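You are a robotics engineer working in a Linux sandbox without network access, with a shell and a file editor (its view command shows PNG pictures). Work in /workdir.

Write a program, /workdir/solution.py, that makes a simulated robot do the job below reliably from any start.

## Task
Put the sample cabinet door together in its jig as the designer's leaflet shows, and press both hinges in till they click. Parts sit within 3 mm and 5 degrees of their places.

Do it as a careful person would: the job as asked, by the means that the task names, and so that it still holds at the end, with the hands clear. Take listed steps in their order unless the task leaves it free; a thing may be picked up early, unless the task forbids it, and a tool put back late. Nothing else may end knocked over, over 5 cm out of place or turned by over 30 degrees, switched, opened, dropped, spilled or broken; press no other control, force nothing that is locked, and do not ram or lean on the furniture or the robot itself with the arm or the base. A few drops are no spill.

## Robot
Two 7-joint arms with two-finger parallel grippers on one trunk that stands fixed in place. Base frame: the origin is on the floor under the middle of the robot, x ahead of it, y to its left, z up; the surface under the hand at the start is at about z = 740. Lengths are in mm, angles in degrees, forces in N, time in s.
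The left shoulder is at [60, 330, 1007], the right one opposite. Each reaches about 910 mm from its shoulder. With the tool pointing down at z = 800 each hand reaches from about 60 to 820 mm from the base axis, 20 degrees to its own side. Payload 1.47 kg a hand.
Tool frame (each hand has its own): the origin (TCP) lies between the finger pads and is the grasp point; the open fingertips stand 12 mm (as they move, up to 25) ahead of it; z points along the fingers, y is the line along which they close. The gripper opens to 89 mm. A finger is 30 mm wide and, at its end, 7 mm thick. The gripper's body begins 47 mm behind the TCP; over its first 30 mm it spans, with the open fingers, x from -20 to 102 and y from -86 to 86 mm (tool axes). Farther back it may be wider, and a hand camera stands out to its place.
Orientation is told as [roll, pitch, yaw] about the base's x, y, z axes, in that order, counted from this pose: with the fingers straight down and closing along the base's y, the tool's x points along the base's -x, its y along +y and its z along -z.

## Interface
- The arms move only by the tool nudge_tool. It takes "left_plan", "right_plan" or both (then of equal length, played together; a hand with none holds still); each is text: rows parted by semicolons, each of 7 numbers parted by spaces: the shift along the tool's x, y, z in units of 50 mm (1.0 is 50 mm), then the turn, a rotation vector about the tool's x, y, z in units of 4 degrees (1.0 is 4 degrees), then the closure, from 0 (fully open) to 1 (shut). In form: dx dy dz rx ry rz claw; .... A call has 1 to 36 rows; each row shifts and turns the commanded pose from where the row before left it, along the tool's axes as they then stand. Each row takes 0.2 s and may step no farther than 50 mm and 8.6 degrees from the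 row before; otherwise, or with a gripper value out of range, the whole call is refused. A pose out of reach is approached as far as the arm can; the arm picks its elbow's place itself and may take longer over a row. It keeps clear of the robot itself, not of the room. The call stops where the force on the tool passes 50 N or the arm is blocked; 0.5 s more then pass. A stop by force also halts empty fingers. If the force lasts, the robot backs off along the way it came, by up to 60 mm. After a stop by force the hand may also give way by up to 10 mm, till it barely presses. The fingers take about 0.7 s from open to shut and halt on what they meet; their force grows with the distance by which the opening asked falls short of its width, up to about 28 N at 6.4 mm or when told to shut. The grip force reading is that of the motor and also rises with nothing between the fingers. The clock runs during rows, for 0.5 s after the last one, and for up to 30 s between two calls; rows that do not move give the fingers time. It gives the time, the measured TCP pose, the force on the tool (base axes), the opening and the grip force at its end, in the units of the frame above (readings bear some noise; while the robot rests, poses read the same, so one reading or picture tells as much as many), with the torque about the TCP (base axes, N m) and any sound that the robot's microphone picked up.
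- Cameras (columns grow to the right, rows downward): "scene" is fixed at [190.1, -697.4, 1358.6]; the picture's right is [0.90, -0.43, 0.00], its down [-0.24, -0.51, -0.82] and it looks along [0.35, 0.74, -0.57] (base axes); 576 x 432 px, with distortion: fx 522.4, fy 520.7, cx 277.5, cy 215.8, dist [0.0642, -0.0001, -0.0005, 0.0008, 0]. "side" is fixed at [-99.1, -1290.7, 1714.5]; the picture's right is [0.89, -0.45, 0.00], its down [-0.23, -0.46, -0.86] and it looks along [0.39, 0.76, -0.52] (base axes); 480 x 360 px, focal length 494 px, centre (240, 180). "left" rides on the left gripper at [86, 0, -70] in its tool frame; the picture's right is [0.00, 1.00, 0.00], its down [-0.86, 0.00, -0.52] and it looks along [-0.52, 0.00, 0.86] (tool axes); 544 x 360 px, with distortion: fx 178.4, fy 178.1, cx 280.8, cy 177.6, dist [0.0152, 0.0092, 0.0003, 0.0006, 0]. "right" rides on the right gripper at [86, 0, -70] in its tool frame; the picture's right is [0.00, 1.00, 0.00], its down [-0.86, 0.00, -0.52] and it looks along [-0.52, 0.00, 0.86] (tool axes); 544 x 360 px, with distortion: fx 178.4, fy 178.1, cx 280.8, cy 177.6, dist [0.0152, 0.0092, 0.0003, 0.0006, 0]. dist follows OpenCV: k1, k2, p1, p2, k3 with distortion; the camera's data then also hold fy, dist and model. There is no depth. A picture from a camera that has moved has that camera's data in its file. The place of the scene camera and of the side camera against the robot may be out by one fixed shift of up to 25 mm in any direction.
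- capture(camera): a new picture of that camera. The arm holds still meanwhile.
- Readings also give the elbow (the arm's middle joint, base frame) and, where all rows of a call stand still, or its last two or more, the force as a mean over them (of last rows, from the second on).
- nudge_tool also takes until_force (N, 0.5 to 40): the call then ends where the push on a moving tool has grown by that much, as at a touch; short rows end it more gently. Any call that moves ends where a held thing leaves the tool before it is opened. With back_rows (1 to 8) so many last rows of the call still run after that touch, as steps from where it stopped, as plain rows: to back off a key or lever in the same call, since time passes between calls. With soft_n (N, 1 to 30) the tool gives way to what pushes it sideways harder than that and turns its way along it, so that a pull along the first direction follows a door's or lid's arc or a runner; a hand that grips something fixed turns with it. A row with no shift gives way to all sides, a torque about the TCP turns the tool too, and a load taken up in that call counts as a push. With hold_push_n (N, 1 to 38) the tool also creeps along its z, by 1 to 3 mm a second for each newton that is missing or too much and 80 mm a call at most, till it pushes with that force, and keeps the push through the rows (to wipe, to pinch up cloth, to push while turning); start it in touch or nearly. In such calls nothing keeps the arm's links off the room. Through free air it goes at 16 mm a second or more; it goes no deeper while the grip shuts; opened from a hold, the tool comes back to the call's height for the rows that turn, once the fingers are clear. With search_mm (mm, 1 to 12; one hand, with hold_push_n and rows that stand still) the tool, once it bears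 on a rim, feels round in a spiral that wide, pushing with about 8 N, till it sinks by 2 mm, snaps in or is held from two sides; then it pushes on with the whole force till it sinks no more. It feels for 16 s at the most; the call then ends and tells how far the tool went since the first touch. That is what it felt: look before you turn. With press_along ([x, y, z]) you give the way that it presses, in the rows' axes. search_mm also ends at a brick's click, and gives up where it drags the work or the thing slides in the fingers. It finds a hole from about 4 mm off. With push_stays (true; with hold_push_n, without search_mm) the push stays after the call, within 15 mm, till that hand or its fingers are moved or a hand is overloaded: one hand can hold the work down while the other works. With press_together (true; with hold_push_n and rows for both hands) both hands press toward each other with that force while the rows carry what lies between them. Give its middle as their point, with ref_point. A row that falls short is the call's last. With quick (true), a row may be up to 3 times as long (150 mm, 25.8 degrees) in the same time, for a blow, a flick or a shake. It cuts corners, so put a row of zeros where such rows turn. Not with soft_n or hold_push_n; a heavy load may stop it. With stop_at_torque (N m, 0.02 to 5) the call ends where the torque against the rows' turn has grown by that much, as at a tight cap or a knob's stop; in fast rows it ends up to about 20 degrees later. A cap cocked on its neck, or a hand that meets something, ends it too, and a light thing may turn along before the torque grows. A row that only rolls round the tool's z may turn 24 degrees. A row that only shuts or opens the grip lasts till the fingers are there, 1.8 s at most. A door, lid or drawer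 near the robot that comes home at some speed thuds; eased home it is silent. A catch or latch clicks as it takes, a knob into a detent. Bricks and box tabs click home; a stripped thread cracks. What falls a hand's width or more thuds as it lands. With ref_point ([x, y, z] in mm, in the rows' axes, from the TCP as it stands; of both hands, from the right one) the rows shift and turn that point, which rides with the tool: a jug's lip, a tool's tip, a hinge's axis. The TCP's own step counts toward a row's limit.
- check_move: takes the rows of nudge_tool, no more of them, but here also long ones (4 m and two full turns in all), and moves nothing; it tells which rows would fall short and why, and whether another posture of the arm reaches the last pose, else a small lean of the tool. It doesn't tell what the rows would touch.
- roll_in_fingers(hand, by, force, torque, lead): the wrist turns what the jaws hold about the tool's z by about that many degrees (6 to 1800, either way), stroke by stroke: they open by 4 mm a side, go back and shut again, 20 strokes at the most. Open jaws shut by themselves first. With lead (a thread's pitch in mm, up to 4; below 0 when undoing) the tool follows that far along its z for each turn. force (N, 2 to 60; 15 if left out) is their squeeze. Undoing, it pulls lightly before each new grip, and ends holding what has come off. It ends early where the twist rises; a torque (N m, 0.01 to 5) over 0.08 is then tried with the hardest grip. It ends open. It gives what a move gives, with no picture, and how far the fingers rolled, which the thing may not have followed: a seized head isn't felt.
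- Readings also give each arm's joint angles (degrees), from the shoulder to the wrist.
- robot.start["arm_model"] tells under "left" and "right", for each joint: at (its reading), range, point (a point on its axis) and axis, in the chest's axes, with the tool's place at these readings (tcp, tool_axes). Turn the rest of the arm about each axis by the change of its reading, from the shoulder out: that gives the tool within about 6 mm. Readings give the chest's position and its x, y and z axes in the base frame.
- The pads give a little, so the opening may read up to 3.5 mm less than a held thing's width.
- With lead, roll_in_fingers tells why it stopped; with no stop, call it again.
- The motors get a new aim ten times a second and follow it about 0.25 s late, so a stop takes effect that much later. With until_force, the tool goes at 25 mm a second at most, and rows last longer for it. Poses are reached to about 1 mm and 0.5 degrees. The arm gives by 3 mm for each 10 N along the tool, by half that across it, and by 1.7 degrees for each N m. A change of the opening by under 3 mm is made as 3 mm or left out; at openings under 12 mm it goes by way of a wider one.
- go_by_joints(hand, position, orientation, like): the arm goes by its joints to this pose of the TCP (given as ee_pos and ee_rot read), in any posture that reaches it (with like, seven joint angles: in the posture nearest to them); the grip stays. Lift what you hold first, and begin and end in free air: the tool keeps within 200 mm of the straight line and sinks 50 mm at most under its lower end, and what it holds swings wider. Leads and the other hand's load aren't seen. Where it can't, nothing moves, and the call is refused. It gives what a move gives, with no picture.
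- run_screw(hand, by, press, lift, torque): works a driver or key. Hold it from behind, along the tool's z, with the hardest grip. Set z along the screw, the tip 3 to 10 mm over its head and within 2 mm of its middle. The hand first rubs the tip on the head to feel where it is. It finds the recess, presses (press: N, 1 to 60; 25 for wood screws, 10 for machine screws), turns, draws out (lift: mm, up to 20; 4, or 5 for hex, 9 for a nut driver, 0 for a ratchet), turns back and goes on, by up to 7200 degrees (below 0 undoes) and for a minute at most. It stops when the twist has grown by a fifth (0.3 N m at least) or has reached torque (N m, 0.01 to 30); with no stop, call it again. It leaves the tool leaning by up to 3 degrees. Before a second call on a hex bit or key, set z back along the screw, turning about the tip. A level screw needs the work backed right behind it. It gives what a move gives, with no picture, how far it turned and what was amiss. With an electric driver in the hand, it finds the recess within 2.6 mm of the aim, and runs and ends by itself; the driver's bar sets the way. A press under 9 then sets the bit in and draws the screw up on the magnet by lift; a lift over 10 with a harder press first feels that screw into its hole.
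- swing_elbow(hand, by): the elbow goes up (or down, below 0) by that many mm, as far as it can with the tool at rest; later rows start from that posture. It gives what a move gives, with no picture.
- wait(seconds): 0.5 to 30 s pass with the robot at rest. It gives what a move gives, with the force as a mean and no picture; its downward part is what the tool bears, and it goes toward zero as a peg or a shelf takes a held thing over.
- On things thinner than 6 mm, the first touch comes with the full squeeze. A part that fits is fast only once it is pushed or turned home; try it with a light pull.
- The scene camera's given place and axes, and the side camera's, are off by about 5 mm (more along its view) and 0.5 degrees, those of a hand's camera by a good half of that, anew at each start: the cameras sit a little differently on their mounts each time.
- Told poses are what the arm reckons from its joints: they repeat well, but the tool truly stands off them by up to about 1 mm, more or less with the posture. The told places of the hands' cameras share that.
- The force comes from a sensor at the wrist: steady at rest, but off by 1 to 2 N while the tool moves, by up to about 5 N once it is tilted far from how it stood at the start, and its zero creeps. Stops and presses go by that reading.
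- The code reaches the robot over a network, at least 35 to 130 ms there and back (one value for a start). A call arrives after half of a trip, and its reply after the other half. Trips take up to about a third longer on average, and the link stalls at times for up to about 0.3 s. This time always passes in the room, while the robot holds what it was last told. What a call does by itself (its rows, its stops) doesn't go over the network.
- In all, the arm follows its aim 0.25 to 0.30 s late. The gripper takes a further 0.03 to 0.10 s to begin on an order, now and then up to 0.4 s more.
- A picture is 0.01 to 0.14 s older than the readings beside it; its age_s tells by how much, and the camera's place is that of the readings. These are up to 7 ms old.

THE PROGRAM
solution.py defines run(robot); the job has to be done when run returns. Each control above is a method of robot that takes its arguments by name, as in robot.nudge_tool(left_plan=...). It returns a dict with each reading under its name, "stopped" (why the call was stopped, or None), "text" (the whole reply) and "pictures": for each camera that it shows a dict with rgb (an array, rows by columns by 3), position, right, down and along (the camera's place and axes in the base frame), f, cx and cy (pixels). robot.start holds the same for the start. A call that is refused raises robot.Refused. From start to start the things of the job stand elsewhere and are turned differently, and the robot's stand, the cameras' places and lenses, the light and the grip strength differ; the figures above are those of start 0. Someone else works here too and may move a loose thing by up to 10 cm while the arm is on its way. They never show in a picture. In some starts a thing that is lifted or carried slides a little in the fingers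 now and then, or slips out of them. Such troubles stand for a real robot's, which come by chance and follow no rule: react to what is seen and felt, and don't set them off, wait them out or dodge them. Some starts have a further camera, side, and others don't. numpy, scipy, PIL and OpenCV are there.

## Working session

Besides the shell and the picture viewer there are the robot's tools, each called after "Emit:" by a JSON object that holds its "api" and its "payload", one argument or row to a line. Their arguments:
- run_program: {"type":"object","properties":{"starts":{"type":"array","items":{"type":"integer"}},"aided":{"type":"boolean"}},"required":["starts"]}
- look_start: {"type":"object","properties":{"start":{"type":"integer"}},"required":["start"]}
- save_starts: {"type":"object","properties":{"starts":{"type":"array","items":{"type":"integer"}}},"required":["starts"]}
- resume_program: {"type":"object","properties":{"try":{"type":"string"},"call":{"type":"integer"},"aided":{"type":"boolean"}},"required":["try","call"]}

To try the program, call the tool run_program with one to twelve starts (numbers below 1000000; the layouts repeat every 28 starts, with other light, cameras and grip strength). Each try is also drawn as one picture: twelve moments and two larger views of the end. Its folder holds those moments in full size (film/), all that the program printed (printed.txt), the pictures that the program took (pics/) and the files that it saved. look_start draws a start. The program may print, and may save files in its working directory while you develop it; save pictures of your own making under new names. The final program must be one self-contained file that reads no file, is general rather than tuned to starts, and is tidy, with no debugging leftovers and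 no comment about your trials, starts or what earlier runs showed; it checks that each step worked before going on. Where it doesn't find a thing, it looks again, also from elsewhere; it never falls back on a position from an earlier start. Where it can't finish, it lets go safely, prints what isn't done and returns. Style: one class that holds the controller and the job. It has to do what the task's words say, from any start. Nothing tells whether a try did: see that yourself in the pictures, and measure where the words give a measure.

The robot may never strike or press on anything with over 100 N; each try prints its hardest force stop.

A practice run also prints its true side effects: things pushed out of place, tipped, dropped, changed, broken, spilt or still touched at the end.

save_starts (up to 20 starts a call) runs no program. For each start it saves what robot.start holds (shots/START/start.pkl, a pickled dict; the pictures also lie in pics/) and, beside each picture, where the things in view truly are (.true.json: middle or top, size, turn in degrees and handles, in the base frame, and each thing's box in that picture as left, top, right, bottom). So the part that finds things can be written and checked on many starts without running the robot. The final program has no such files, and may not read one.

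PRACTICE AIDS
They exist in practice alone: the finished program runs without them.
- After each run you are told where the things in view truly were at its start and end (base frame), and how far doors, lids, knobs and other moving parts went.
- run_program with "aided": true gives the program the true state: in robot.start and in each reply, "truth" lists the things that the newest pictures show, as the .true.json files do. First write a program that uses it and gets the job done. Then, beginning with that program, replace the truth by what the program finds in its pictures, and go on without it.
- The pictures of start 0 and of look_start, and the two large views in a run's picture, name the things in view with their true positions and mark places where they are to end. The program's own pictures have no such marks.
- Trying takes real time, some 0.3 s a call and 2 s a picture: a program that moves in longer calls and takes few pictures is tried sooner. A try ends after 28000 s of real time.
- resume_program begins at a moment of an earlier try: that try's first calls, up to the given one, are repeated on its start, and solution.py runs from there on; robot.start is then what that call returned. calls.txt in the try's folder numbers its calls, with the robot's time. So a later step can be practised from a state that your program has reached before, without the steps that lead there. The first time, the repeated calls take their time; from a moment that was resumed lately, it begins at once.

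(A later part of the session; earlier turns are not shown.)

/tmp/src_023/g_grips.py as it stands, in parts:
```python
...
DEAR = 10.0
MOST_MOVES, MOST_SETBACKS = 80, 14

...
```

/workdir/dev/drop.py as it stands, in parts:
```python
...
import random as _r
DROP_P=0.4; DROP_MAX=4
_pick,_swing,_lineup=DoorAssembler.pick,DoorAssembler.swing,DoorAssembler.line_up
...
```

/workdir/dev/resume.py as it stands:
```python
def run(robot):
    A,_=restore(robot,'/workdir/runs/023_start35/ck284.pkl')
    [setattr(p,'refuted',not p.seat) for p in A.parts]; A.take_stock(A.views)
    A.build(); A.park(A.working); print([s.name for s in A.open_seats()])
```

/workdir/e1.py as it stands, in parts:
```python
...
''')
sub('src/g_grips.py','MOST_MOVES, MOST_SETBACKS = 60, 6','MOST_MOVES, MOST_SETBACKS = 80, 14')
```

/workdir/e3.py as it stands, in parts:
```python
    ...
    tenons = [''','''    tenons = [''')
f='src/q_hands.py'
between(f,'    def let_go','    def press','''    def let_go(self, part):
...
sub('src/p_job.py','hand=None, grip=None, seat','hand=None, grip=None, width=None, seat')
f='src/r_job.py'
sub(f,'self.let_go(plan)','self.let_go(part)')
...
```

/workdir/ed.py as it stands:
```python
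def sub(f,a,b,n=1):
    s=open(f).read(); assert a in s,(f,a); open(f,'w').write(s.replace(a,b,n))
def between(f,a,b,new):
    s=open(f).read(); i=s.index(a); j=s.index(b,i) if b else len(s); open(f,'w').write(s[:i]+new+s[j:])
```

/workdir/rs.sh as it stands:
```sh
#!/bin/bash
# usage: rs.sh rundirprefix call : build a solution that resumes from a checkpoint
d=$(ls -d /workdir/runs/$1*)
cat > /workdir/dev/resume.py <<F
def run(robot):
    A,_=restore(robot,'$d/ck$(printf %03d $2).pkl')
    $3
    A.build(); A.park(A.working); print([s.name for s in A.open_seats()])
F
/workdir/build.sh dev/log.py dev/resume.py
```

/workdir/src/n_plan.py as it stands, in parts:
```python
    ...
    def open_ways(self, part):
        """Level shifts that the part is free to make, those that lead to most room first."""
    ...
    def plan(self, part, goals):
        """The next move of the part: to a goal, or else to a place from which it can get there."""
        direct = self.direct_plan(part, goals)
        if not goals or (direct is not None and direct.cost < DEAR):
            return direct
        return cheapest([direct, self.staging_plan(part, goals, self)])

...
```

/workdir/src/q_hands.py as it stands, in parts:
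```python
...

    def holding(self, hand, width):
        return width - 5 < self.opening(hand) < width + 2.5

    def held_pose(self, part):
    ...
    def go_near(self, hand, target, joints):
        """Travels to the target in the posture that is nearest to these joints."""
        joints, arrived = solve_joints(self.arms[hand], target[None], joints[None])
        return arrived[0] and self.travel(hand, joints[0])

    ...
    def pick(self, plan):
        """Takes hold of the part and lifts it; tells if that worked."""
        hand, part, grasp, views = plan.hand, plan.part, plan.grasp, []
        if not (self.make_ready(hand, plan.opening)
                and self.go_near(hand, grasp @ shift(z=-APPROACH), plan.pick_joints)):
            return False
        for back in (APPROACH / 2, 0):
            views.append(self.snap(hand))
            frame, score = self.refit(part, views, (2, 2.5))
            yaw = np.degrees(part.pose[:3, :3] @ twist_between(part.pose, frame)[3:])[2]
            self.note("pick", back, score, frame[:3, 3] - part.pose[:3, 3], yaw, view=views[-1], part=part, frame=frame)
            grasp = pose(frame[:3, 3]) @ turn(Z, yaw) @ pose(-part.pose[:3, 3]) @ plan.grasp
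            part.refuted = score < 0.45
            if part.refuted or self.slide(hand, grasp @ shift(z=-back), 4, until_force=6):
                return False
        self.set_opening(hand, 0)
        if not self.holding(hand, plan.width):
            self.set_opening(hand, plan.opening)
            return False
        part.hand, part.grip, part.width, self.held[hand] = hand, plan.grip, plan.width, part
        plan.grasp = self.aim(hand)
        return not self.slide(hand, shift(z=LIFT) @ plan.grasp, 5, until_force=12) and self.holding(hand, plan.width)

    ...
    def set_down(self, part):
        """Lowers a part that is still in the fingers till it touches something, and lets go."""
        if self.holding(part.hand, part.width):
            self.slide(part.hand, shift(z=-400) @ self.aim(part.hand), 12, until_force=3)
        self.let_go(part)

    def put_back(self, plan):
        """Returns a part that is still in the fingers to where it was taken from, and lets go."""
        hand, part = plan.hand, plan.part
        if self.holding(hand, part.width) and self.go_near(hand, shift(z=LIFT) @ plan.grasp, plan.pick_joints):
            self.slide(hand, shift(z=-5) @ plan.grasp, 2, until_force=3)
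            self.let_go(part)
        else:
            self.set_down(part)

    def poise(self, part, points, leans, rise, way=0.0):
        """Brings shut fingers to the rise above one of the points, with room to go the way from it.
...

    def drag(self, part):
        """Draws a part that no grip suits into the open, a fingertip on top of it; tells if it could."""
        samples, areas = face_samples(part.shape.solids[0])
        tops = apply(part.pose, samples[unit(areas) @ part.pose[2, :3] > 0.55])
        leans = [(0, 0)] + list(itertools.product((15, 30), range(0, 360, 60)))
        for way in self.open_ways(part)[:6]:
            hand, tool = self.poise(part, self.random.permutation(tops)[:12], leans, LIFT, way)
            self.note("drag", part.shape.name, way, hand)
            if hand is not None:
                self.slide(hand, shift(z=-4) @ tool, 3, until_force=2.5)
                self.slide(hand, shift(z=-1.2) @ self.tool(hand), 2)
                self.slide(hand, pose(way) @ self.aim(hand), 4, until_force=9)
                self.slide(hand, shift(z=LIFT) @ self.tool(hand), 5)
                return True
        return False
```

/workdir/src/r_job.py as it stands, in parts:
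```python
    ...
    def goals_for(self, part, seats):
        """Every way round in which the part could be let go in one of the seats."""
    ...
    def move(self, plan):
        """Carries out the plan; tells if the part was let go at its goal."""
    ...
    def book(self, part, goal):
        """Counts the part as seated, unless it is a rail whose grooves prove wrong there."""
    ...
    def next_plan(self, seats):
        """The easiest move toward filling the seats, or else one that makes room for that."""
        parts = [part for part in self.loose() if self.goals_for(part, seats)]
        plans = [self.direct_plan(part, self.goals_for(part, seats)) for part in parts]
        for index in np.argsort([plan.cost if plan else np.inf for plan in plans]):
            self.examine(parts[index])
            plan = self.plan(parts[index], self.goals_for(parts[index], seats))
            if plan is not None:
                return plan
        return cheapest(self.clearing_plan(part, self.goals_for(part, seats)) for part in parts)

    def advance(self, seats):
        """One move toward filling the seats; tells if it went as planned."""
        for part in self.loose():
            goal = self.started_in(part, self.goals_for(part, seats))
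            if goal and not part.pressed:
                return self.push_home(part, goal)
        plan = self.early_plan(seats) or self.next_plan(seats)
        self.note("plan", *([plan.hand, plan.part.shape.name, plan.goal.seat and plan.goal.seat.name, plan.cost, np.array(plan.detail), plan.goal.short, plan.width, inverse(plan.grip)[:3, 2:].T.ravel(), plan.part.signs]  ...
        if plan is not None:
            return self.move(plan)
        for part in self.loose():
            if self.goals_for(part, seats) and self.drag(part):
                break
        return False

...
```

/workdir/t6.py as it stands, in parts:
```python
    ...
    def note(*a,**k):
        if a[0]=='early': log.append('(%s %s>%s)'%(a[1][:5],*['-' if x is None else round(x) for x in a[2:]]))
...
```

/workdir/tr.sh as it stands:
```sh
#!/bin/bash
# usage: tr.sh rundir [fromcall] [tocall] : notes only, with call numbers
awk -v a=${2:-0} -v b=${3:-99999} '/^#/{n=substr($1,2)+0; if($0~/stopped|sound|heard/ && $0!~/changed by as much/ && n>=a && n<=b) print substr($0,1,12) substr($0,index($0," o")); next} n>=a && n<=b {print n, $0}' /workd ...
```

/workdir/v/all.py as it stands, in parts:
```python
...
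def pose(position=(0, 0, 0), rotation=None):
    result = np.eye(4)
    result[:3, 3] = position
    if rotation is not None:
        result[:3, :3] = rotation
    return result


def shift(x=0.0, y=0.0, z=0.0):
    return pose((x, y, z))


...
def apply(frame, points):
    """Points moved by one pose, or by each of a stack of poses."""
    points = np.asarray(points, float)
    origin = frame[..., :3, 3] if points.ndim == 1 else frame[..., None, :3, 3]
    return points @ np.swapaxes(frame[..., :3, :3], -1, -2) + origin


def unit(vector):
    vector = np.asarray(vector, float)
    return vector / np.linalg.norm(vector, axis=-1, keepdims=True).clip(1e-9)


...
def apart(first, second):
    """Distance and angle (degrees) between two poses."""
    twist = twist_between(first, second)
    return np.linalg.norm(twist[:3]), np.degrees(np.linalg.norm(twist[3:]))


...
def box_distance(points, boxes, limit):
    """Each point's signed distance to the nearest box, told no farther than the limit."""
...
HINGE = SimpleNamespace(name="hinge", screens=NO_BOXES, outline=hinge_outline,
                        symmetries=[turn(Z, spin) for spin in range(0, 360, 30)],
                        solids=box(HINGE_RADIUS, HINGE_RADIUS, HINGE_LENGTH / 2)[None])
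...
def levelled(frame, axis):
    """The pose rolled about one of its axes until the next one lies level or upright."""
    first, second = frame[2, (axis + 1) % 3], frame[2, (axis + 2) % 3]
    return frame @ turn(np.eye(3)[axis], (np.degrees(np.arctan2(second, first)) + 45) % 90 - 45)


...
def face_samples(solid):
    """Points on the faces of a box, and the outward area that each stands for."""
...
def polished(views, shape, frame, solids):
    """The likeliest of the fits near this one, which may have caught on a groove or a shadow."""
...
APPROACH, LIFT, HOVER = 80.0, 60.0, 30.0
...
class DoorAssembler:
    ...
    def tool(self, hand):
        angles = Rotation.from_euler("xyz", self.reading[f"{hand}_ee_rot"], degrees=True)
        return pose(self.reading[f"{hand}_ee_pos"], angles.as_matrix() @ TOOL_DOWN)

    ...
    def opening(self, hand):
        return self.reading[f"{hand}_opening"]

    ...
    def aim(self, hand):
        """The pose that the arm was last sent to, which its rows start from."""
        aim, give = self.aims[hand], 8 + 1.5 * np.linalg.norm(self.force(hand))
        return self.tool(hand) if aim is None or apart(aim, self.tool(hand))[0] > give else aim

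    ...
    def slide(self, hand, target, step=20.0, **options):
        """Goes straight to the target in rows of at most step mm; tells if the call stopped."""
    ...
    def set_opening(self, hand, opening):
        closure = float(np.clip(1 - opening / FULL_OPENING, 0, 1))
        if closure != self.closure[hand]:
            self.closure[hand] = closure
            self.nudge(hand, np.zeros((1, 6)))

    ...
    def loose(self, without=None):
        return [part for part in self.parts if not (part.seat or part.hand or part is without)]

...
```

```bash
cd /workdir && W=150 ./tr.sh 024_start35 | grep -vE "feel|grip[12]|sight|pick |checkpoint|press " | head -60; grep -n -A8 "drag" runs/024_start35/trace.txt | cut -c1-200 | head -30
```

```text
 in seat the middle rail 0.16
 stock [('hinge stile', ([445., 20., 771.]), ([0., 0.])), ('slat', ([435., 330., 767.]), ([1., 1.])), ('slat', ([489., 330., 767.]), ([-1., -1.])), ('
 stocked 12 4s
 early rail None None
289 examine -1 0.84 [1. 0.]
294 examine 1 0.82 [1. -1.]
294 early hinge 7.54 7.49
294 plan
298 drag rail [69.28 -40. 0. ] right
302 SETBACK
333 jig moved [0.14 0.19 0.2 0. 0. 0. ] [0.85 0.85]
333 in seat the middle rail 0.03
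333 stock [('hinge stile', ([445., 20., 772.]), ([0., 0.])), ('slat', ([436., 330., 768.]), ([1., 1.])), ('slat', ([490., 330., 768.]), ([-1., -1.])),
333 stocked 12 2s
333 early rail 27.49 27.49
333 early hinge 7.54 7.42
333 plan right rail the middle rail 27.49 [3.26 23.5 0.72] 0 45.00 [0.77 -0. -0.64 -21.54 -0. -2.78] [5.74 0. ]
345 left inf
345 SETBACK
377 jig moved [-0.13 -0.1 -0.01 -0. 0. -0. ] [0.84 0.84]
377 in seat the middle rail 0.11
377 stock [('hinge stile', ([445., 20., 772.]), ([0., 0.])), ('slat', ([436., 330., 768.]), ([1., 1.])), ('slat', ([489., 329., 768.]), ([-1., -1.])),
377 stocked 12 1s
377 early rail None None
377 early hinge 7.54 7.42
377 plan
382 drag rail [56.57 -56.57 0. ] right
386 SETBACK
417 jig moved [0.05 0.07 -0.09 -0. 0. -0. ] [0.84 0.84]
417 in seat the middle rail 0.01
417 stock [('hinge stile', ([445., 20., 771.]), ([0., 0.])), ('slat', ([436., 330., 768.]), ([1., 1.])), ('slat', ([490., 330., 768.]), ([-1., -1.])),
417 stocked 12 1s
417 early rail 11.78 11.78
417 early hinge 7.54 7.42
417 plan left rail the middle rail 11.78 [3.2 7.82 0.76] 0 45.00 [0.87 0. 0.5 -22.08 0. -11.71] [5.74 0. ]
449 left -0.36
452 seated 0.84
452 grooves [2.5 2.5]
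452 plan left slat the teal slat of row 1 4.91 [3.88 0.01 1.02] 0 8.00 [0. 0.34 -0.94 0. 27.99 26.97] [1. 1.]
481 left -0.65
484 seated 0.88
484 plan left slat the cream slat of row 1 5.00 [3.88 0. 1.11] 0 8.00 [-0. -0.34 -0.94 -0. -27.99 26.97] [-1. -1.]
#492 t1030/5 o0.0 stopped in row 8 (left hand): the held thing left the tool; the commanded pose is now the measured one
492 left inf
494 SETBACK
536 jig moved [0.12 0. 0.03 0. -0. 0. ] [0.79 0.79]
536 in seat the cream slat of row 1 0.00
536 stock [('hinge stile', ([445., 20., 772.]), ([0., 0.])), ('slat', ([436., 330., 768.]), ([1., 1.])), ('slat', ([490., 330., 768.]), ([-1., -1.])),
536 stocked 12 1s
536 early hinge 7.54 7.49
536 plan left slat the cream slat of row 1 5.11 [3.88 0.06 1.17] 0 8.00 [-0. -0.34 -0.94 -0. -27.99 26.97] [-1. -1.]
564 left -0.32
567 seated 0.84
567 plan left slat the cream slat of row 2 1.69 [1.47 0. 0.22] 0 8.00 [0. -0. -1. 0. 0. 21.27] [-1. -1.]
592 left 0.48
595 seated 0.80
595 plan left slat the teal slat of row 2 1.72 [1.47 0.02 0.22] 0 8.00 [-0. -0. -1. -0. 0. 21.27] [1. 1.]
623 left -1.50
626 seated 0.94
626 plan left slat the cream slat of row 3 1.68 [1.47 0. 0.21] 0 8.00 [0. -0. -1. 0. 0. 21.27] [-1. -1.]
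25:   > drag rail [ 69.28 -40.     0.  ] right
26-#299 t641/80 nudge right {'until_force': 2.5} p[600.6, -77.2, 820.3] F[-0.4, -0.5, 0.1] M[0.07, -0.03, 0.01] o0.0 stopped in row 19 (right hand): the force on the tool changed by as much as was ask
27-#300 t642/81 nudge right  p[600.6, -77.2, 820.2] F[-1.0, -0.8, 1.5] M[0.05, -0.06, -0.01] o0.0
28-#301 t647/85 nudge right {'until_force': 9} p[669.8, -116.8, 818.8] F[-0.3, -0.6, -0.3] M[0.09, -0.04, 0.0] o0.0
29-#302 t651/88 nudge right  p[669.2, -116.4, 878.0] F[-0.2, -0.7, -0.5] M[0.11, -0.03, 0.0] o0.0
30-   > SETBACK
31-#303 t652/89 nudge right  p[669.4, -117.4, 902.0] F[-0.1, -0.5, -0.7] M[0.09, -0.03, 0.0] o0.0
32-#304 t653/90 nudge right  p[669.4, -117.4, 902.0] F[-0.1, -0.7, -0.8] M[0.11, -0.02, 0.0] o89.0
33-#305 t654/91 go_by right  p[662.8, -111.1, 949.2] F[-0.5, -0.5, -0.7] M[0.07, -0.06, 0.01] o88.3 [  20   36    0   70    0   74 -130] dq 1
--
133:   > drag rail [ 56.57 -56.57   0.  ] right
134-#383 t831/281 nudge right {'until_force': 2.5} p[618.6, -89.4, 817.0] F[-0.7, -0.6, -0.4] M[0.08, -0.1, 0.0] o0.0 stopped in row 22 (right hand): the force on the tool changed by as much as was as
135-#384 t832/282 nudge right  p[618.6, -89.5, 816.7] F[-0.3, -0.6, -0.1] M[0.08, -0.05, -0.01] o0.0
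136-#385 t836/286 nudge right {'until_force': 9} p[675.4, -147.4, 815.8] F[-0.5, -0.5, -0.4] M[0.07, -0.09, 0.0] o0.0
137-#386 t840/289 nudge right  p[675.0, -148.1, 876.3] F[-0.5, -0.4, -0.5] M[0.05, -0.09, 0.0] o0.0
138-   > SETBACK
139-#387 t841/290 nudge right  p[674.5, -148.4, 899.7] F[-0.3, -0.2, -0.5] M[0.02, -0.06, -0.01] o0.0
140-#388 t842/291 nudge right  p[674.6, -148.3, 899.9] F[-0.2, -0.4, -0.1] M[0.05, -0.04, 0.0] o89.0
141-#389 t847/294 go_by right  p[663.2, -111.3, 950.5] F[-0.5, -0.7, -0.5] M[0.1, -0.09, 0.0] o89.0 [  19   36    1   69    0   75 -130] dq 1
```

View /workdir/runs/024_start35/film.png

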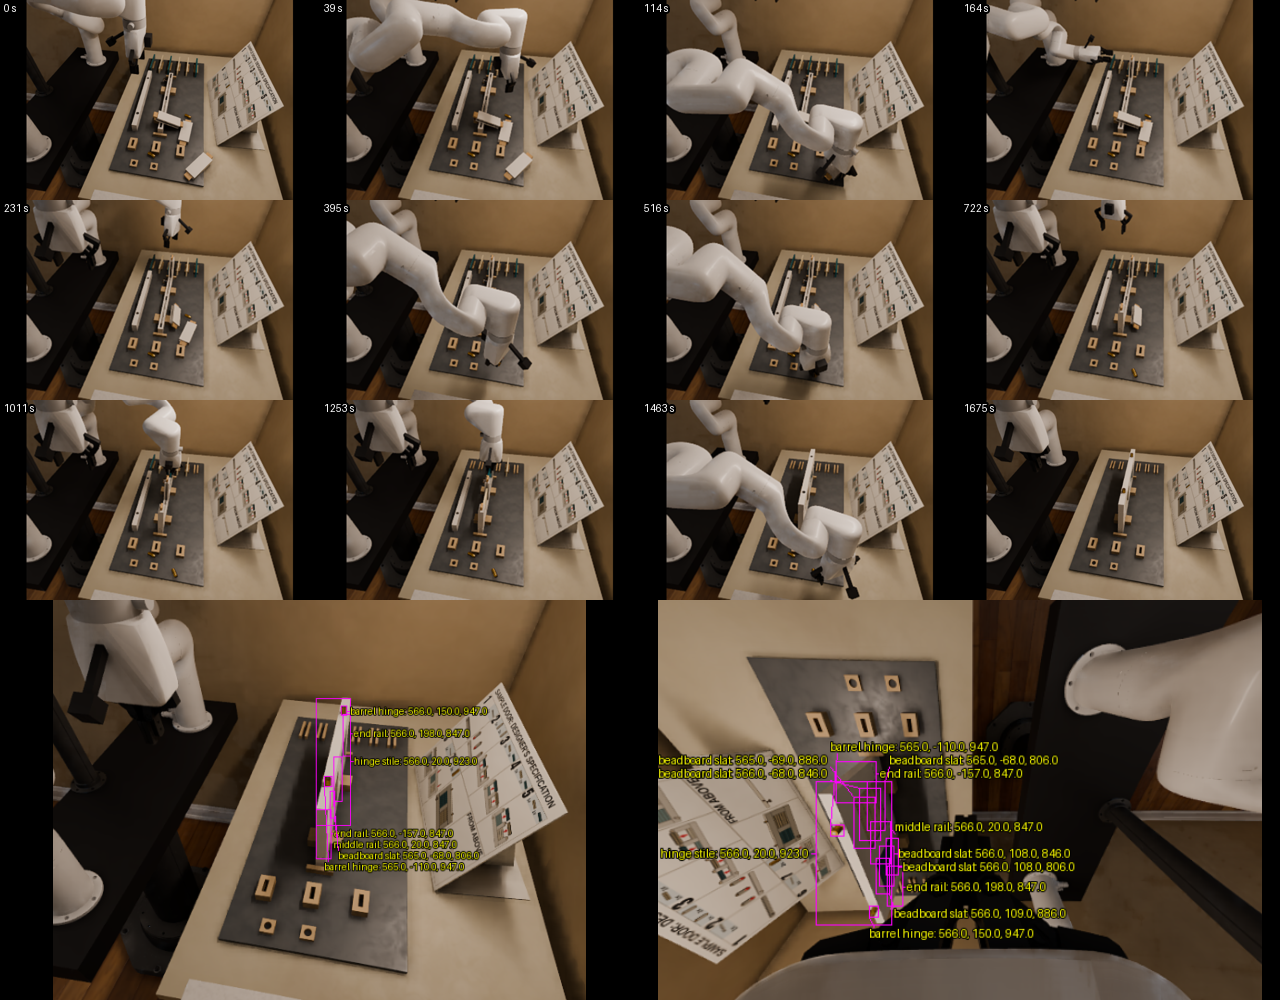

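```bash
cd /workdir && awk '/^#33[4-9]|^#34[0-6]/{p=1} /^#347/{p=0} p' runs/024_start35/trace.txt | cut -c1-260; W=150 ./tr.sh 024_start35 417 452
```

```text
#334 t722/168 go_by left  p[471.2, 170.1, 1068.2] F[-0.4, 0.3, 0.0] M[-0.05, -0.06, 0.01] o89.0 [ 28  -8  -6 108   0  79 101] dq 5
#335 t724/170 go_by left  p[330.0, 259.8, 1159.9] F[-0.4, 0.4, 0.1] M[-0.06, -0.05, 0.01] o89.0 [ 14 -35   0 116   0  98 104] dq 0
#336 t725/170 nudge right  p[329.6, -259.6, 1160.4] F[-0.3, -0.7, -0.4] M[0.11, -0.07, 0.0] o63.7
#337 t727/171 go_by right  p[481.1, -172.5, 1111.1] F[-0.2, -0.5, -0.4] M[0.03, -0.04, -0.06] o63.7 [ 14   4  -6  90  23 100  99] dq 4
#338 t728/173 go_by right  p[621.7, -130.0, 970.5] F[-0.9, -0.5, -0.6] M[0.02, -0.08, -0.13] o63.7 [ 4 42 -3 65 45 99 93] dq 2
#339 t730/174 go_by right  p[662.5, -130.3, 841.9] F[-0.8, -0.5, -0.6] M[0.04, -0.08, -0.15] o63.7 [ 4 62 -2 51 44 94 90] dq 2
#340 capture right
   > pick 40.00 0.94 [ 0.52 -0.94  0.23] -0.26
#341 t734/177 nudge right {'until_force': 6} p[647.1, -104.9, 814.9] F[-0.6, -0.6, -0.4] M[0.02, -0.06, -0.12] o63.7
#342 capture right
   > pick 0 0.93 [ 0.38 -0.67  0.15] -0.28
#343 t737/179 nudge right {'until_force': 6} p[631.3, -76.7, 788.9] F[-0.3, -0.4, -0.7] M[0.03, 0.0, -0.09] o63.7
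#344 t738/181 nudge right  p[631.5, -77.8, 789.3] F[-0.3, -0.2, -0.3] M[0.0, -0.1, -0.13] o48.3
#345 t740/181 nudge right  p[631.5, -77.9, 789.3] F[-0.6, -0.1, -0.5] M[-0.02, -0.06, -0.1] o64.0
   > left inf
   > SETBACK
#346 t743/184 nudge right  p[631.5, -76.7, 916.8] F[-0.4, -0.2, -0.5] M[-0.03, -0.04, -0.08] o64.0
417 jig moved [0.05 0.07 -0.09 -0. 0. -0. ] [0.84 0.84]
417 == checkpoint 417 stock
417 in seat the middle rail 0.01
417 stock [('hinge stile', ([445., 20., 771.]), ([0., 0.])), ('slat', ([436., 330., 768.]), ([1., 1.])), ('slat', ([490., 330., 768.]), ([-1., -1.])),
417 stocked 12 1s
417 == checkpoint 417 ['the middle rail']
417 early rail 11.78 11.78
417 early hinge 7.54 7.42
417 plan left rail the middle rail 11.78 [3.2 7.82 0.76] 0 45.00 [0.87 0. 0.5 -22.08 0. -11.71] [5.74 0. ]
421 pick 40.00 0.95 [0.4 0.35 -0.28] -0.25
423 pick 0 0.95 [0.51 0.24 -0.3 ] -0.22
432 grip1 0.80 [-1.96 -0. 9.78 0.14 1.4 0.01] T[0. 0.3 -0.1] tilt 179/2
437 grip2 0.76 [-1.99 0.14 9.14 0.19 1.41 0.09] T[0.2 0.2 0.3] tilt 179/2
437 sight 0.95 315 [0.46 0.53 0.28] 0.10
439 grip1 0.87 [0.25 0.06 0.86 0.04 -0.07 0.03] T[-0.3 0.5 0.6] tilt 180/0
439 sight 0.95 635 [0.32 0.33 0.23] 0.08
441 feel 16.00 16.17 [0.5 -0.3 0.1] [0. 0.] False
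442 feel 13.70 13.50 [1.3 0. -0.1] [0. 0.] False
443 feel 11.40 11.17 [0.7 -0.4 -0.1] [0.45 0. ] False
444 feel 8 7.67 [0.3 -0.2 0.2] [0.45 0. ] False
445 feel 5.70 5.27 [0.4 -0.1 0.1] [0.45 0. ] False
446 feel 3.40 2.93 [0.3 -0.1 0.1] [0.45 0. ] False
447 feel 1.10 0.93 [0.3 -0.3 0.1] [0.45 0. ] False
448 feel -1.20 -0.30 [0.1 0. 1.9] [0.45 0. ] False
449 feel -3.50 -0.36 [-1.2 1.2 6.3] [0.45 0. ] False
449 left -0.36
452 seated 0.84
452 grooves [2.5 2.5]
452 == checkpoint 452 ['the teal slat of row 1', 'the cream slat of row 1']
452 plan left slat the teal slat of row 1 4.91 [3.88 0.01 1.02] 0 8.00 [0. 0.34 -0.94 0. 27.99 26.97] [1. 1.]
```

```bash
cd /workdir && cat > /tmp/e.py <<'E'
exec(open('/workdir/ed.py').read())
sub('src/q_hands.py','''    def holding(self, hand, width):
        return width - 5 < self.opening(hand) < width + 2.5
''','''    def holding(self, hand, width, askew=2.5):
        return width - 5 < self.opening(hand) < width + askew
''')
sub('src/q_hands.py','''        if not self.holding(hand, plan.width):
            self.set_opening(hand, plan.opening)''','''        if not self.holding(hand, plan.width, 6):
            self.set_opening(hand, plan.opening)''')
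sub('src/q_hands.py','''        if self.holding(part.hand, part.width):
            self.slide(part.hand, shift(z=-400)''','''        if self.opening(part.hand) > 2:
            self.slide(part.hand, shift(z=-400)''')
sub('src/q_hands.py','''        if self.holding(hand, part.width) and self.go_near(''','''        if self.opening(hand) > 2 and self.go_near(''')
sub('src/q_hands.py','''                self.slide(hand, shift(z=-1.2) @ self.tool(hand), 2)
                self.slide(hand, pose(way) @ self.aim(hand), 4, until_force=9)
''','''                self.slide(hand, pose(way) @ self.aim(hand), 2.5, hold_push_n=5, press_along=(-tool[2, :3]).tolist())
                self.aims[hand] = None
''')
E
python3 /tmp/e.py; ./rs.sh 023_start35 284 "[setattr(p,'refuted',not p.seat) for p in A.parts]; A.take_stock(A.views); A.drag([p for p in A.loose() if p.shape is RAIL][0]); A.look_again(); print([(p.pose[2,:3].round(2),apply(inverse(A.jig),p.pose[:3,3]).round()) for p in A.loose() if p.shape is RAIL]); return"
```

```text
2511 solution.py
```

Emit:
{"api": "resume_program", "payload": {
  "try": "023_start35",
  "call": 284,
  "aided": true
}}

```text
start 35: the program ran to its end; ended at 650 s after 39 calls; force stops 0; side effects: none; picture: runs/025_start35/film.png
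truly, at the start (base frame, mm): end rail middle [674.0, -153.0, 760.0], turned 173.0 degrees; middle rail middle [593.0, -128.0, 799.0], turned -89.0 degrees; end rail middle [735.0, -301.0, 760.0], turned 142.0 degrees; beadboard slat middle [435.0, 330.0, 769.0], turned -90.0 degrees; beadboard slat middle [543.0, 330.0, 769.0], turned -90.0 degrees; beadboard slat middle [705.0, 330.0, 769.0], turned -90.0 degrees; beadboard slat middle [489.0, 330.0, 769.0], turned -90.0 degrees; beadboard slat middle [597.0, 330.0, 769.0], turned -90.0 degrees; beadboard slat middle [651.0, 330.0, 769.0], turned -90.0 degrees; hinge stile middle [445.0, 20.0, 771.0], turned -89.0 degrees; barrel hinge middle [547.0, -286.0, 756.0], turned 148.0 degrees; barrel hinge middle [680.0, -56.0, 756.0], turned 148.0 degrees; knob stile middle [550.0, 20.0, 771.0], turned -90.0 degrees; door kit board middle [575.0, 20.0, 756.0], turned -90.0 degrees
truly, at the end (base frame, mm): end rail middle [565.0, -157.0, 847.0], turned 90.0 degrees; middle rail middle [620.0, -77.0, 773.0], turned 0.0 degrees; end rail middle [565.0, 198.0, 847.0], turned -91.0 degrees; beadboard slat middle [435.0, 330.0, 769.0], turned -90.0 degrees; beadboard slat middle [543.0, 330.0, 769.0], turned -90.0 degrees; beadboard slat middle [705.0, 330.0, 769.0], turned -90.0 degrees; beadboard slat middle [489.0, 330.0, 769.0], turned -90.0 degrees; beadboard slat middle [597.0, 330.0, 769.0], turned -90.0 degrees; beadboard slat middle [651.0, 330.0, 769.0], turned -90.0 degrees; hinge stile middle [445.0, 20.0, 771.0], turned -89.0 degrees; barrel hinge middle [547.0, -286.0, 756.0], turned 148.0 degrees; barrel hinge middle [646.0, -344.0, 756.0], turned 31.0 degrees; knob stile middle [550.0, 20.0, 771.0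], turned -90.0 degrees; door kit board middle [575.0, 20.0, 756.0], turned -90.0 degrees; door leaflet middle [888.0, 30.0, 873.0], turned -85.0 degrees
truly, parts that move: drink can ring pull turns from 0 (shut) to 100 (open) degrees: -0 at the start, -0 to -0 on the way, -0 at the end
[(array([-0.7 , -0.71, -0.01]), array([ 55., -96.,  25.]))]
```

```bash
cd /workdir && grep -A5 "drag" runs/025_start35/trace.txt | cut -c1-330; grep -B3 drag runs/025_start35/trace.txt | cut -c1-200; ls runs/025_start35 runs/025_start35/film | head -50
```

```text
   > drag rail [ 47.63 -27.5    0.  ] right
#290 t594/17 nudge right {'until_force': 2.5} p[632.8, -100.5, 811.5] F[0.2, -0.8, -0.4] M[0.08, -0.08, 0.0] o0.0 stopped in row 20 (right hand): the force on the tool changed by as much as was asked; the commanded pose now lies on the row's line, as far along as the tool got
#291 t600/24 nudge right {'hold_push_n': 5, 'press_along': [-0.0, -0.0, 1.0]} p[679.9, -126.8, 772.9] F[-3.1, 0.6, 5.2] M[0.09, 0.05, -0.01] o0.0
#292 t604/27 nudge right  p[680.2, -127.4, 829.0] F[-0.2, -0.5, -0.6] M[0.08, -0.04, 0.0] o0.0
#293 t606/30 nudge right  p[680.8, -128.0, 901.2] F[0.0, -0.6, -0.5] M[0.1, -0.01, -0.01] o0.0
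#294 t608/31 nudge right  p[680.9, -128.0, 901.0] F[-0.1, -0.6, -0.5] M[0.1, -0.02, 0.0] o89.0
#287 t586/9 nudge right  p[330.0, -260.2, 1159.9] F[-0.1, -0.4, -0.3] M[0.07, -0.02, 0.0] o0.0
#288 t588/12 go_by right  p[513.4, -181.2, 1063.0] F[-0.1, -0.5, -0.4] M[0.07, -0.03, 0.0] o0.0 [ 17   0   1 102   0  79  93] dq 1
#289 t590/13 go_by right  p[632.2, -99.7, 861.0] F[-0.2, -0.3, -0.5] M[0.05, -0.04, -0.01] o0.0 [22 34  0 87  0 59 82] dq 1
   > drag rail [ 47.63 -27.5    0.  ] right
runs/025_start35:
calls.txt
film
film.png
im000.npy
im001.npy
im002.npy
im003.npy
im004.npy
im005.npy
im006.npy
im007.npy
im008.npy
im009.npy
im010.npy
im011.npy
im012.npy
im013.npy
im014.npy
im015.npy
im016.npy
im017.npy
im018.npy
im019.npy
im020.npy
im021.npy
im022.npy
im023.npy
im024.npy
im025.npy
im026.npy
im027.npy
im028.npy
im029.npy
im030.npy
im031.npy
im032.npy
im033.npy
pics
printed.txt
solution.py
st284.pkl
st323.pkl
trace.txt
true284.pkl
true323.pkl
views323.pkl

runs/025_start35/film:
00_578s.png
```

```bash
cd /workdir && cat > /tmp/e.py <<'E'
exec(open('/workdir/ed.py').read())
sub('src/q_hands.py','''        """Draws a part that no grip suits into the open, a fingertip on top of it; tells if it could."""
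        samples, areas = face_samples(part.shape.solids[0])
        tops = apply(part.pose, samples[unit(areas) @ part.pose[2, :3] > 0.55])
        leans = [(0, 0)] + list(itertools.product((15, 30), range(0, 360, 60)))
        for way in self.open_ways(part)[:6]:
''','''        """Draws a part that no grip suits into the open with a fingertip; tells if it could.

        The fingertip holds by friction, so it cannot pull down a slope of the part's top.
        """
        frame = levelled(part.pose, 2) if part.shape is HINGE else part.pose
        samples, areas = face_samples(part.shape.solids[0])
        normals, ways = unit(areas) @ frame[:3, :3].T, self.open_ways(part)
        tops, normals = apply(frame, samples[normals[:, 2] > 0.55]), normals[normals[:, 2] > 0.55]
        leans = [(0, 0)] + list(itertools.product((15, 30), range(0, 360, 60)))
        for way in ways[(unit(ways) @ normals.T).max(1) < 0.3][:6]:
''')
E
python3 /tmp/e.py; ./rs.sh 023_start35 284 "[setattr(p,'refuted',not p.seat) for p in A.parts]; A.take_stock(A.views); A.drag([p for p in A.loose() if p.shape is RAIL][0]); A.look_again(); print([(p.pose[2,:3].round(2),apply(inverse(A.jig),p.pose[:3,3]).round()) for p in A.loose() if p.shape is RAIL]); return"
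```

```text
2516 solution.py
```

Emit:
{"api": "resume_program", "payload": {
  "try": "023_start35",
  "call": 284,
  "aided": true
}}

```text
start 35: the program ran to its end; ended at 651 s after 39 calls; force stops 0; side effects: none; picture: runs/026_start35/film.png
truly, at the start (base frame, mm): end rail middle [674.0, -153.0, 760.0], turned 173.0 degrees; middle rail middle [593.0, -128.0, 799.0], turned -89.0 degrees; end rail middle [735.0, -301.0, 760.0], turned 142.0 degrees; beadboard slat middle [435.0, 330.0, 769.0], turned -90.0 degrees; beadboard slat middle [543.0, 330.0, 769.0], turned -90.0 degrees; beadboard slat middle [705.0, 330.0, 769.0], turned -90.0 degrees; beadboard slat middle [489.0, 330.0, 769.0], turned -90.0 degrees; beadboard slat middle [597.0, 330.0, 769.0], turned -90.0 degrees; beadboard slat middle [651.0, 330.0, 769.0], turned -90.0 degrees; hinge stile middle [445.0, 20.0, 771.0], turned -89.0 degrees; barrel hinge middle [547.0, -286.0, 756.0], turned 148.0 degrees; barrel hinge middle [680.0, -56.0, 756.0], turned 148.0 degrees; knob stile middle [550.0, 20.0, 771.0], turned -90.0 degrees; door kit board middle [575.0, 20.0, 756.0], turned -90.0 degrees
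truly, at the end (base frame, mm): end rail middle [565.0, -157.0, 847.0], turned 90.0 degrees; middle rail middle [620.0, -85.0, 774.0], turned -3.0 degrees; end rail middle [565.0, 198.0, 847.0], turned -91.0 degrees; beadboard slat middle [435.0, 330.0, 769.0], turned -90.0 degrees; beadboard slat middle [543.0, 330.0, 769.0], turned -90.0 degrees; beadboard slat middle [705.0, 330.0, 769.0], turned -90.0 degrees; beadboard slat middle [489.0, 330.0, 769.0], turned -90.0 degrees; beadboard slat middle [597.0, 330.0, 769.0], turned -90.0 degrees; beadboard slat middle [651.0, 330.0, 769.0], turned -90.0 degrees; hinge stile middle [445.0, 20.0, 771.0], turned -89.0 degrees; barrel hinge middle [547.0, -286.0, 756.0], turned 148.0 degrees; barrel hinge middle [646.0, -344.0, 756.0], turned 31.0 degrees; knob stile middle [550.0, 20.0, 771.0], turned -90.0 degrees; door kit board middle [575.0, 20.0, 756.0], turned -90.0 degrees; door leaflet middle [888.0, 30.0, 873.0], turned -85.0 degrees
truly, parts that move: drink can ring pull turns from 0 (shut) to 100 (open) degrees: -0 at the start, -0 to -0 on the way, -0 at the end
[(array([-0.59, -0.8 ,  0.  ]), array([  55., -104.,   26.]))]
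```

```bash
cd /workdir; grep -B2 -A4 "drag" runs/026_start35/trace.txt | cut -c1-260
```

```text
#288 t588/11 go_by right  p[514.6, -179.1, 1062.2] F[-0.1, -0.3, -0.3] M[0.06, -0.04, 0.01] o0.0 [ 17   0   1 101   0  79  93] dq 1
#289 t590/13 go_by right  p[632.6, -98.8, 861.4] F[-0.2, -0.4, -0.7] M[0.07, -0.04, -0.01] o0.0 [22 34  0 87  0 59 82] dq 0
   > drag rail [ 20.71 -77.27   0.  ] right
#290 t594/17 nudge right {'until_force': 2.5} p[633.1, -100.0, 811.2] F[1.4, -1.0, 1.0] M[0.08, -0.07, -0.01] o0.0 stopped in row 20 (right hand): the force on the tool changed by as much as was asked; the commanded pose now lies on the row's line, as far alon
#291 t601/26 nudge right {'hold_push_n': 5, 'press_along': [-0.0, -0.0, 1.0]} p[654.7, -172.4, 773.0] F[-1.9, 2.3, 5.6] M[0.11, 0.0, 0.0] o0.0
#292 t604/29 nudge right  p[654.0, -175.5, 829.1] F[-0.4, -0.4, -0.4] M[0.07, -0.05, 0.0] o0.0
#293 t607/31 nudge right  p[653.1, -175.4, 901.4] F[-0.1, -0.8, -0.7] M[0.12, -0.01, 0.0] o0.0
```

```bash
cd /workdir && cat > /tmp/e.py <<'E'
exec(open('/workdir/ed.py').read())
between('src/q_hands.py','    def drag(self, part):',None,'''    def shove(self, part):
        """Pushes a part that no grip suits into the open with the shut fingers; tells if it could."""
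        leans = [(0, 0)] + list(itertools.product((15, 30), range(0, 360, 60)))
        for way in self.open_ways(part):
            line = part.pose[:3, 3] - np.outer(range(0, 240, 2), unit(way))
            gaps = box_distance(line[:, None] + np.outer(range(0, 61, 10), Z), part.pose @ part.shape.solids, 20)
            points = [line[np.argmax(gaps.min(1) > 18)] + aside * np.cross(Z, unit(way)) + up * Z
                      for aside in (0, -8, 8) for up in (-2, 1, 4)]
            stroke = way + 8 * unit(way)
            hand, tool = self.poise(part, points, leans, LIFT, stroke)
            if hand is not None:
                self.note("shove", part.shape.name, way, hand)
                if not self.slide(hand, tool, 4, until_force=3):
                    self.slide(hand, pose(stroke) @ tool, 4, until_force=6)
                self.slide(hand, pose(LIFT * Z - 4 * unit(way)) @ self.tool(hand), 5)
                return True
        return False
''')
sub('src/r_job.py','self.drag(part)','self.shove(part)')
E
python3 /tmp/e.py; ./rs.sh 023_start35 284 "[setattr(p,'refuted',not p.seat) for p in A.parts]; A.take_stock(A.views); A.shove([p for p in A.loose() if p.shape is RAIL][0]); A.look_again(); print([(p.pose[2,:3].round(2),apply(inverse(A.jig),p.pose[:3,3]).round(), A.plan(p,A.goals_for(p,A.open_seats())).cost) for p in A.loose() if p.shape is RAIL]); return"
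```

```text
2513 solution.py
```

Emit:
{"api": "resume_program", "payload": {
  "try": "023_start35",
  "call": 284,
  "aided": true
}}

```text
start 35: the program ran to its end; ended at 645 s after 39 calls; force stops 0; side effects: none; picture: runs/027_start35/film.png
truly, at the start (base frame, mm): end rail middle [674.0, -153.0, 760.0], turned 173.0 degrees; middle rail middle [593.0, -128.0, 799.0], turned -89.0 degrees; end rail middle [735.0, -301.0, 760.0], turned 142.0 degrees; beadboard slat middle [435.0, 330.0, 769.0], turned -90.0 degrees; beadboard slat middle [543.0, 330.0, 769.0], turned -90.0 degrees; beadboard slat middle [705.0, 330.0, 769.0], turned -90.0 degrees; beadboard slat middle [489.0, 330.0, 769.0], turned -90.0 degrees; beadboard slat middle [597.0, 330.0, 769.0], turned -90.0 degrees; beadboard slat middle [651.0, 330.0, 769.0], turned -90.0 degrees; hinge stile middle [445.0, 20.0, 771.0], turned -89.0 degrees; barrel hinge middle [547.0, -286.0, 756.0], turned 148.0 degrees; barrel hinge middle [680.0, -56.0, 756.0], turned 148.0 degrees; knob stile middle [550.0, 20.0, 771.0], turned -90.0 degrees; door kit board middle [575.0, 20.0, 756.0], turned -90.0 degrees
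truly, at the end (base frame, mm): end rail middle [565.0, -157.0, 847.0], turned 90.0 degrees; middle rail middle [644.0, -151.0, 760.0], turned -1.0 degrees; end rail middle [565.0, 198.0, 847.0], turned -91.0 degrees; beadboard slat middle [435.0, 330.0, 769.0], turned -90.0 degrees; beadboard slat middle [543.0, 330.0, 769.0], turned -90.0 degrees; beadboard slat middle [705.0, 330.0, 769.0], turned -90.0 degrees; beadboard slat middle [489.0, 330.0, 769.0], turned -90.0 degrees; beadboard slat middle [597.0, 330.0, 769.0], turned -90.0 degrees; beadboard slat middle [651.0, 330.0, 769.0], turned -90.0 degrees; hinge stile middle [445.0, 20.0, 771.0], turned -89.0 degrees; barrel hinge middle [547.0, -286.0, 756.0], turned 148.0 degrees; barrel hinge middle [646.0, -344.0, 756.0], turned 31.0 degrees; knob stile middle [550.0, 20.0, 771.0], turned -90.0 degrees; door kit board middle [575.0, 20.0, 756.0], turned -90.0 degrees; door leaflet middle [888.0, 30.0, 873.0], turned -85.0 degrees
truly, parts that move: drink can ring pull turns from 0 (shut) to 100 (open) degrees: -0 at the start, -0 to -0 on the way, -0 at the end
[(array([-1.  ,  0.02, -0.  ]), array([  79., -170.,   12.]), 3.8261116973575238)]
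```

```bash
cd /workdir && grep -B2 -A4 "shove" $(ls -d runs/*_start35 | tail -1)/trace.txt | cut -c1-260
```

```text
#288 t588/12 go_by right  p[503.3, -141.8, 1063.3] F[-0.2, -0.5, -0.4] M[0.07, -0.05, 0.0] o0.0 [ 20   0   2 100   0  79 113] dq 3
#289 t590/14 go_by right  p[589.1, -6.3, 858.0] F[-0.3, -0.7, -0.5] M[0.11, -0.04, 0.01] o0.0 [ 31  35   0  86   0  59 122] dq 0
   > shove rail [ 40.   -69.28   0.  ] right
#290 t593/17 nudge right {'until_force': 3} p[589.0, -6.7, 798.1] F[-0.2, -0.5, -0.6] M[0.09, -0.04, 0.0] o0.0
#291 t599/25 nudge right {'until_force': 6} p[633.1, -82.8, 798.5] F[-0.6, -0.5, -0.5] M[0.07, -0.08, 0.0] o0.0
#292 t602/28 nudge right  p[630.8, -78.3, 859.2] F[-0.2, -0.6, -0.7] M[0.1, -0.04, 0.0] o0.0
#293 t604/30 nudge right  p[630.4, -78.4, 898.5] F[-0.3, -0.6, -0.6] M[0.1, -0.06, 0.0] o0.0
```

```bash
cd /workdir && cat > /tmp/e.py <<'E'
exec(open('/workdir/ed.py').read())
sub('src/r_job.py','''        if plan is not None:
            return self.move(plan)
        for part in self.loose():
            if self.goals_for(part, seats) and self.shove(part):
                break
        return False
''','''        if plan is None:
            stuck = [part for part in self.loose() if self.goals_for(part, seats)]
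        else:
            failures = sum(apart(failed, plan.grasp)[0] < 40 for failed in self.failed_grasps)
            stuck = [plan.part] if plan.cost + 6 * failures > 3 * DEAR else []
        if any(self.shove(part) for part in stuck):
            self.failed_grasps = []
            return False
        return plan is not None and self.move(plan)
''')
sub('src/g_grips.py','MOST_MOVES, MOST_SETBACKS = 80, 14','MOST_MOVES, MOST_SETBACKS = 80, 18')
sub('dev/drop.py','DROP_P=0.4; DROP_MAX=4','DROP_P=0.22; DROP_MAX=2')
E
python3 /tmp/e.py
./build.sh dev/log.py dev/drop.py; df -h /workdir | tail -1; du -sh runs
```

```text
2536 solution.py
/dev/vda        252G  6.6G   75G   9% /
5.0G	runs
```

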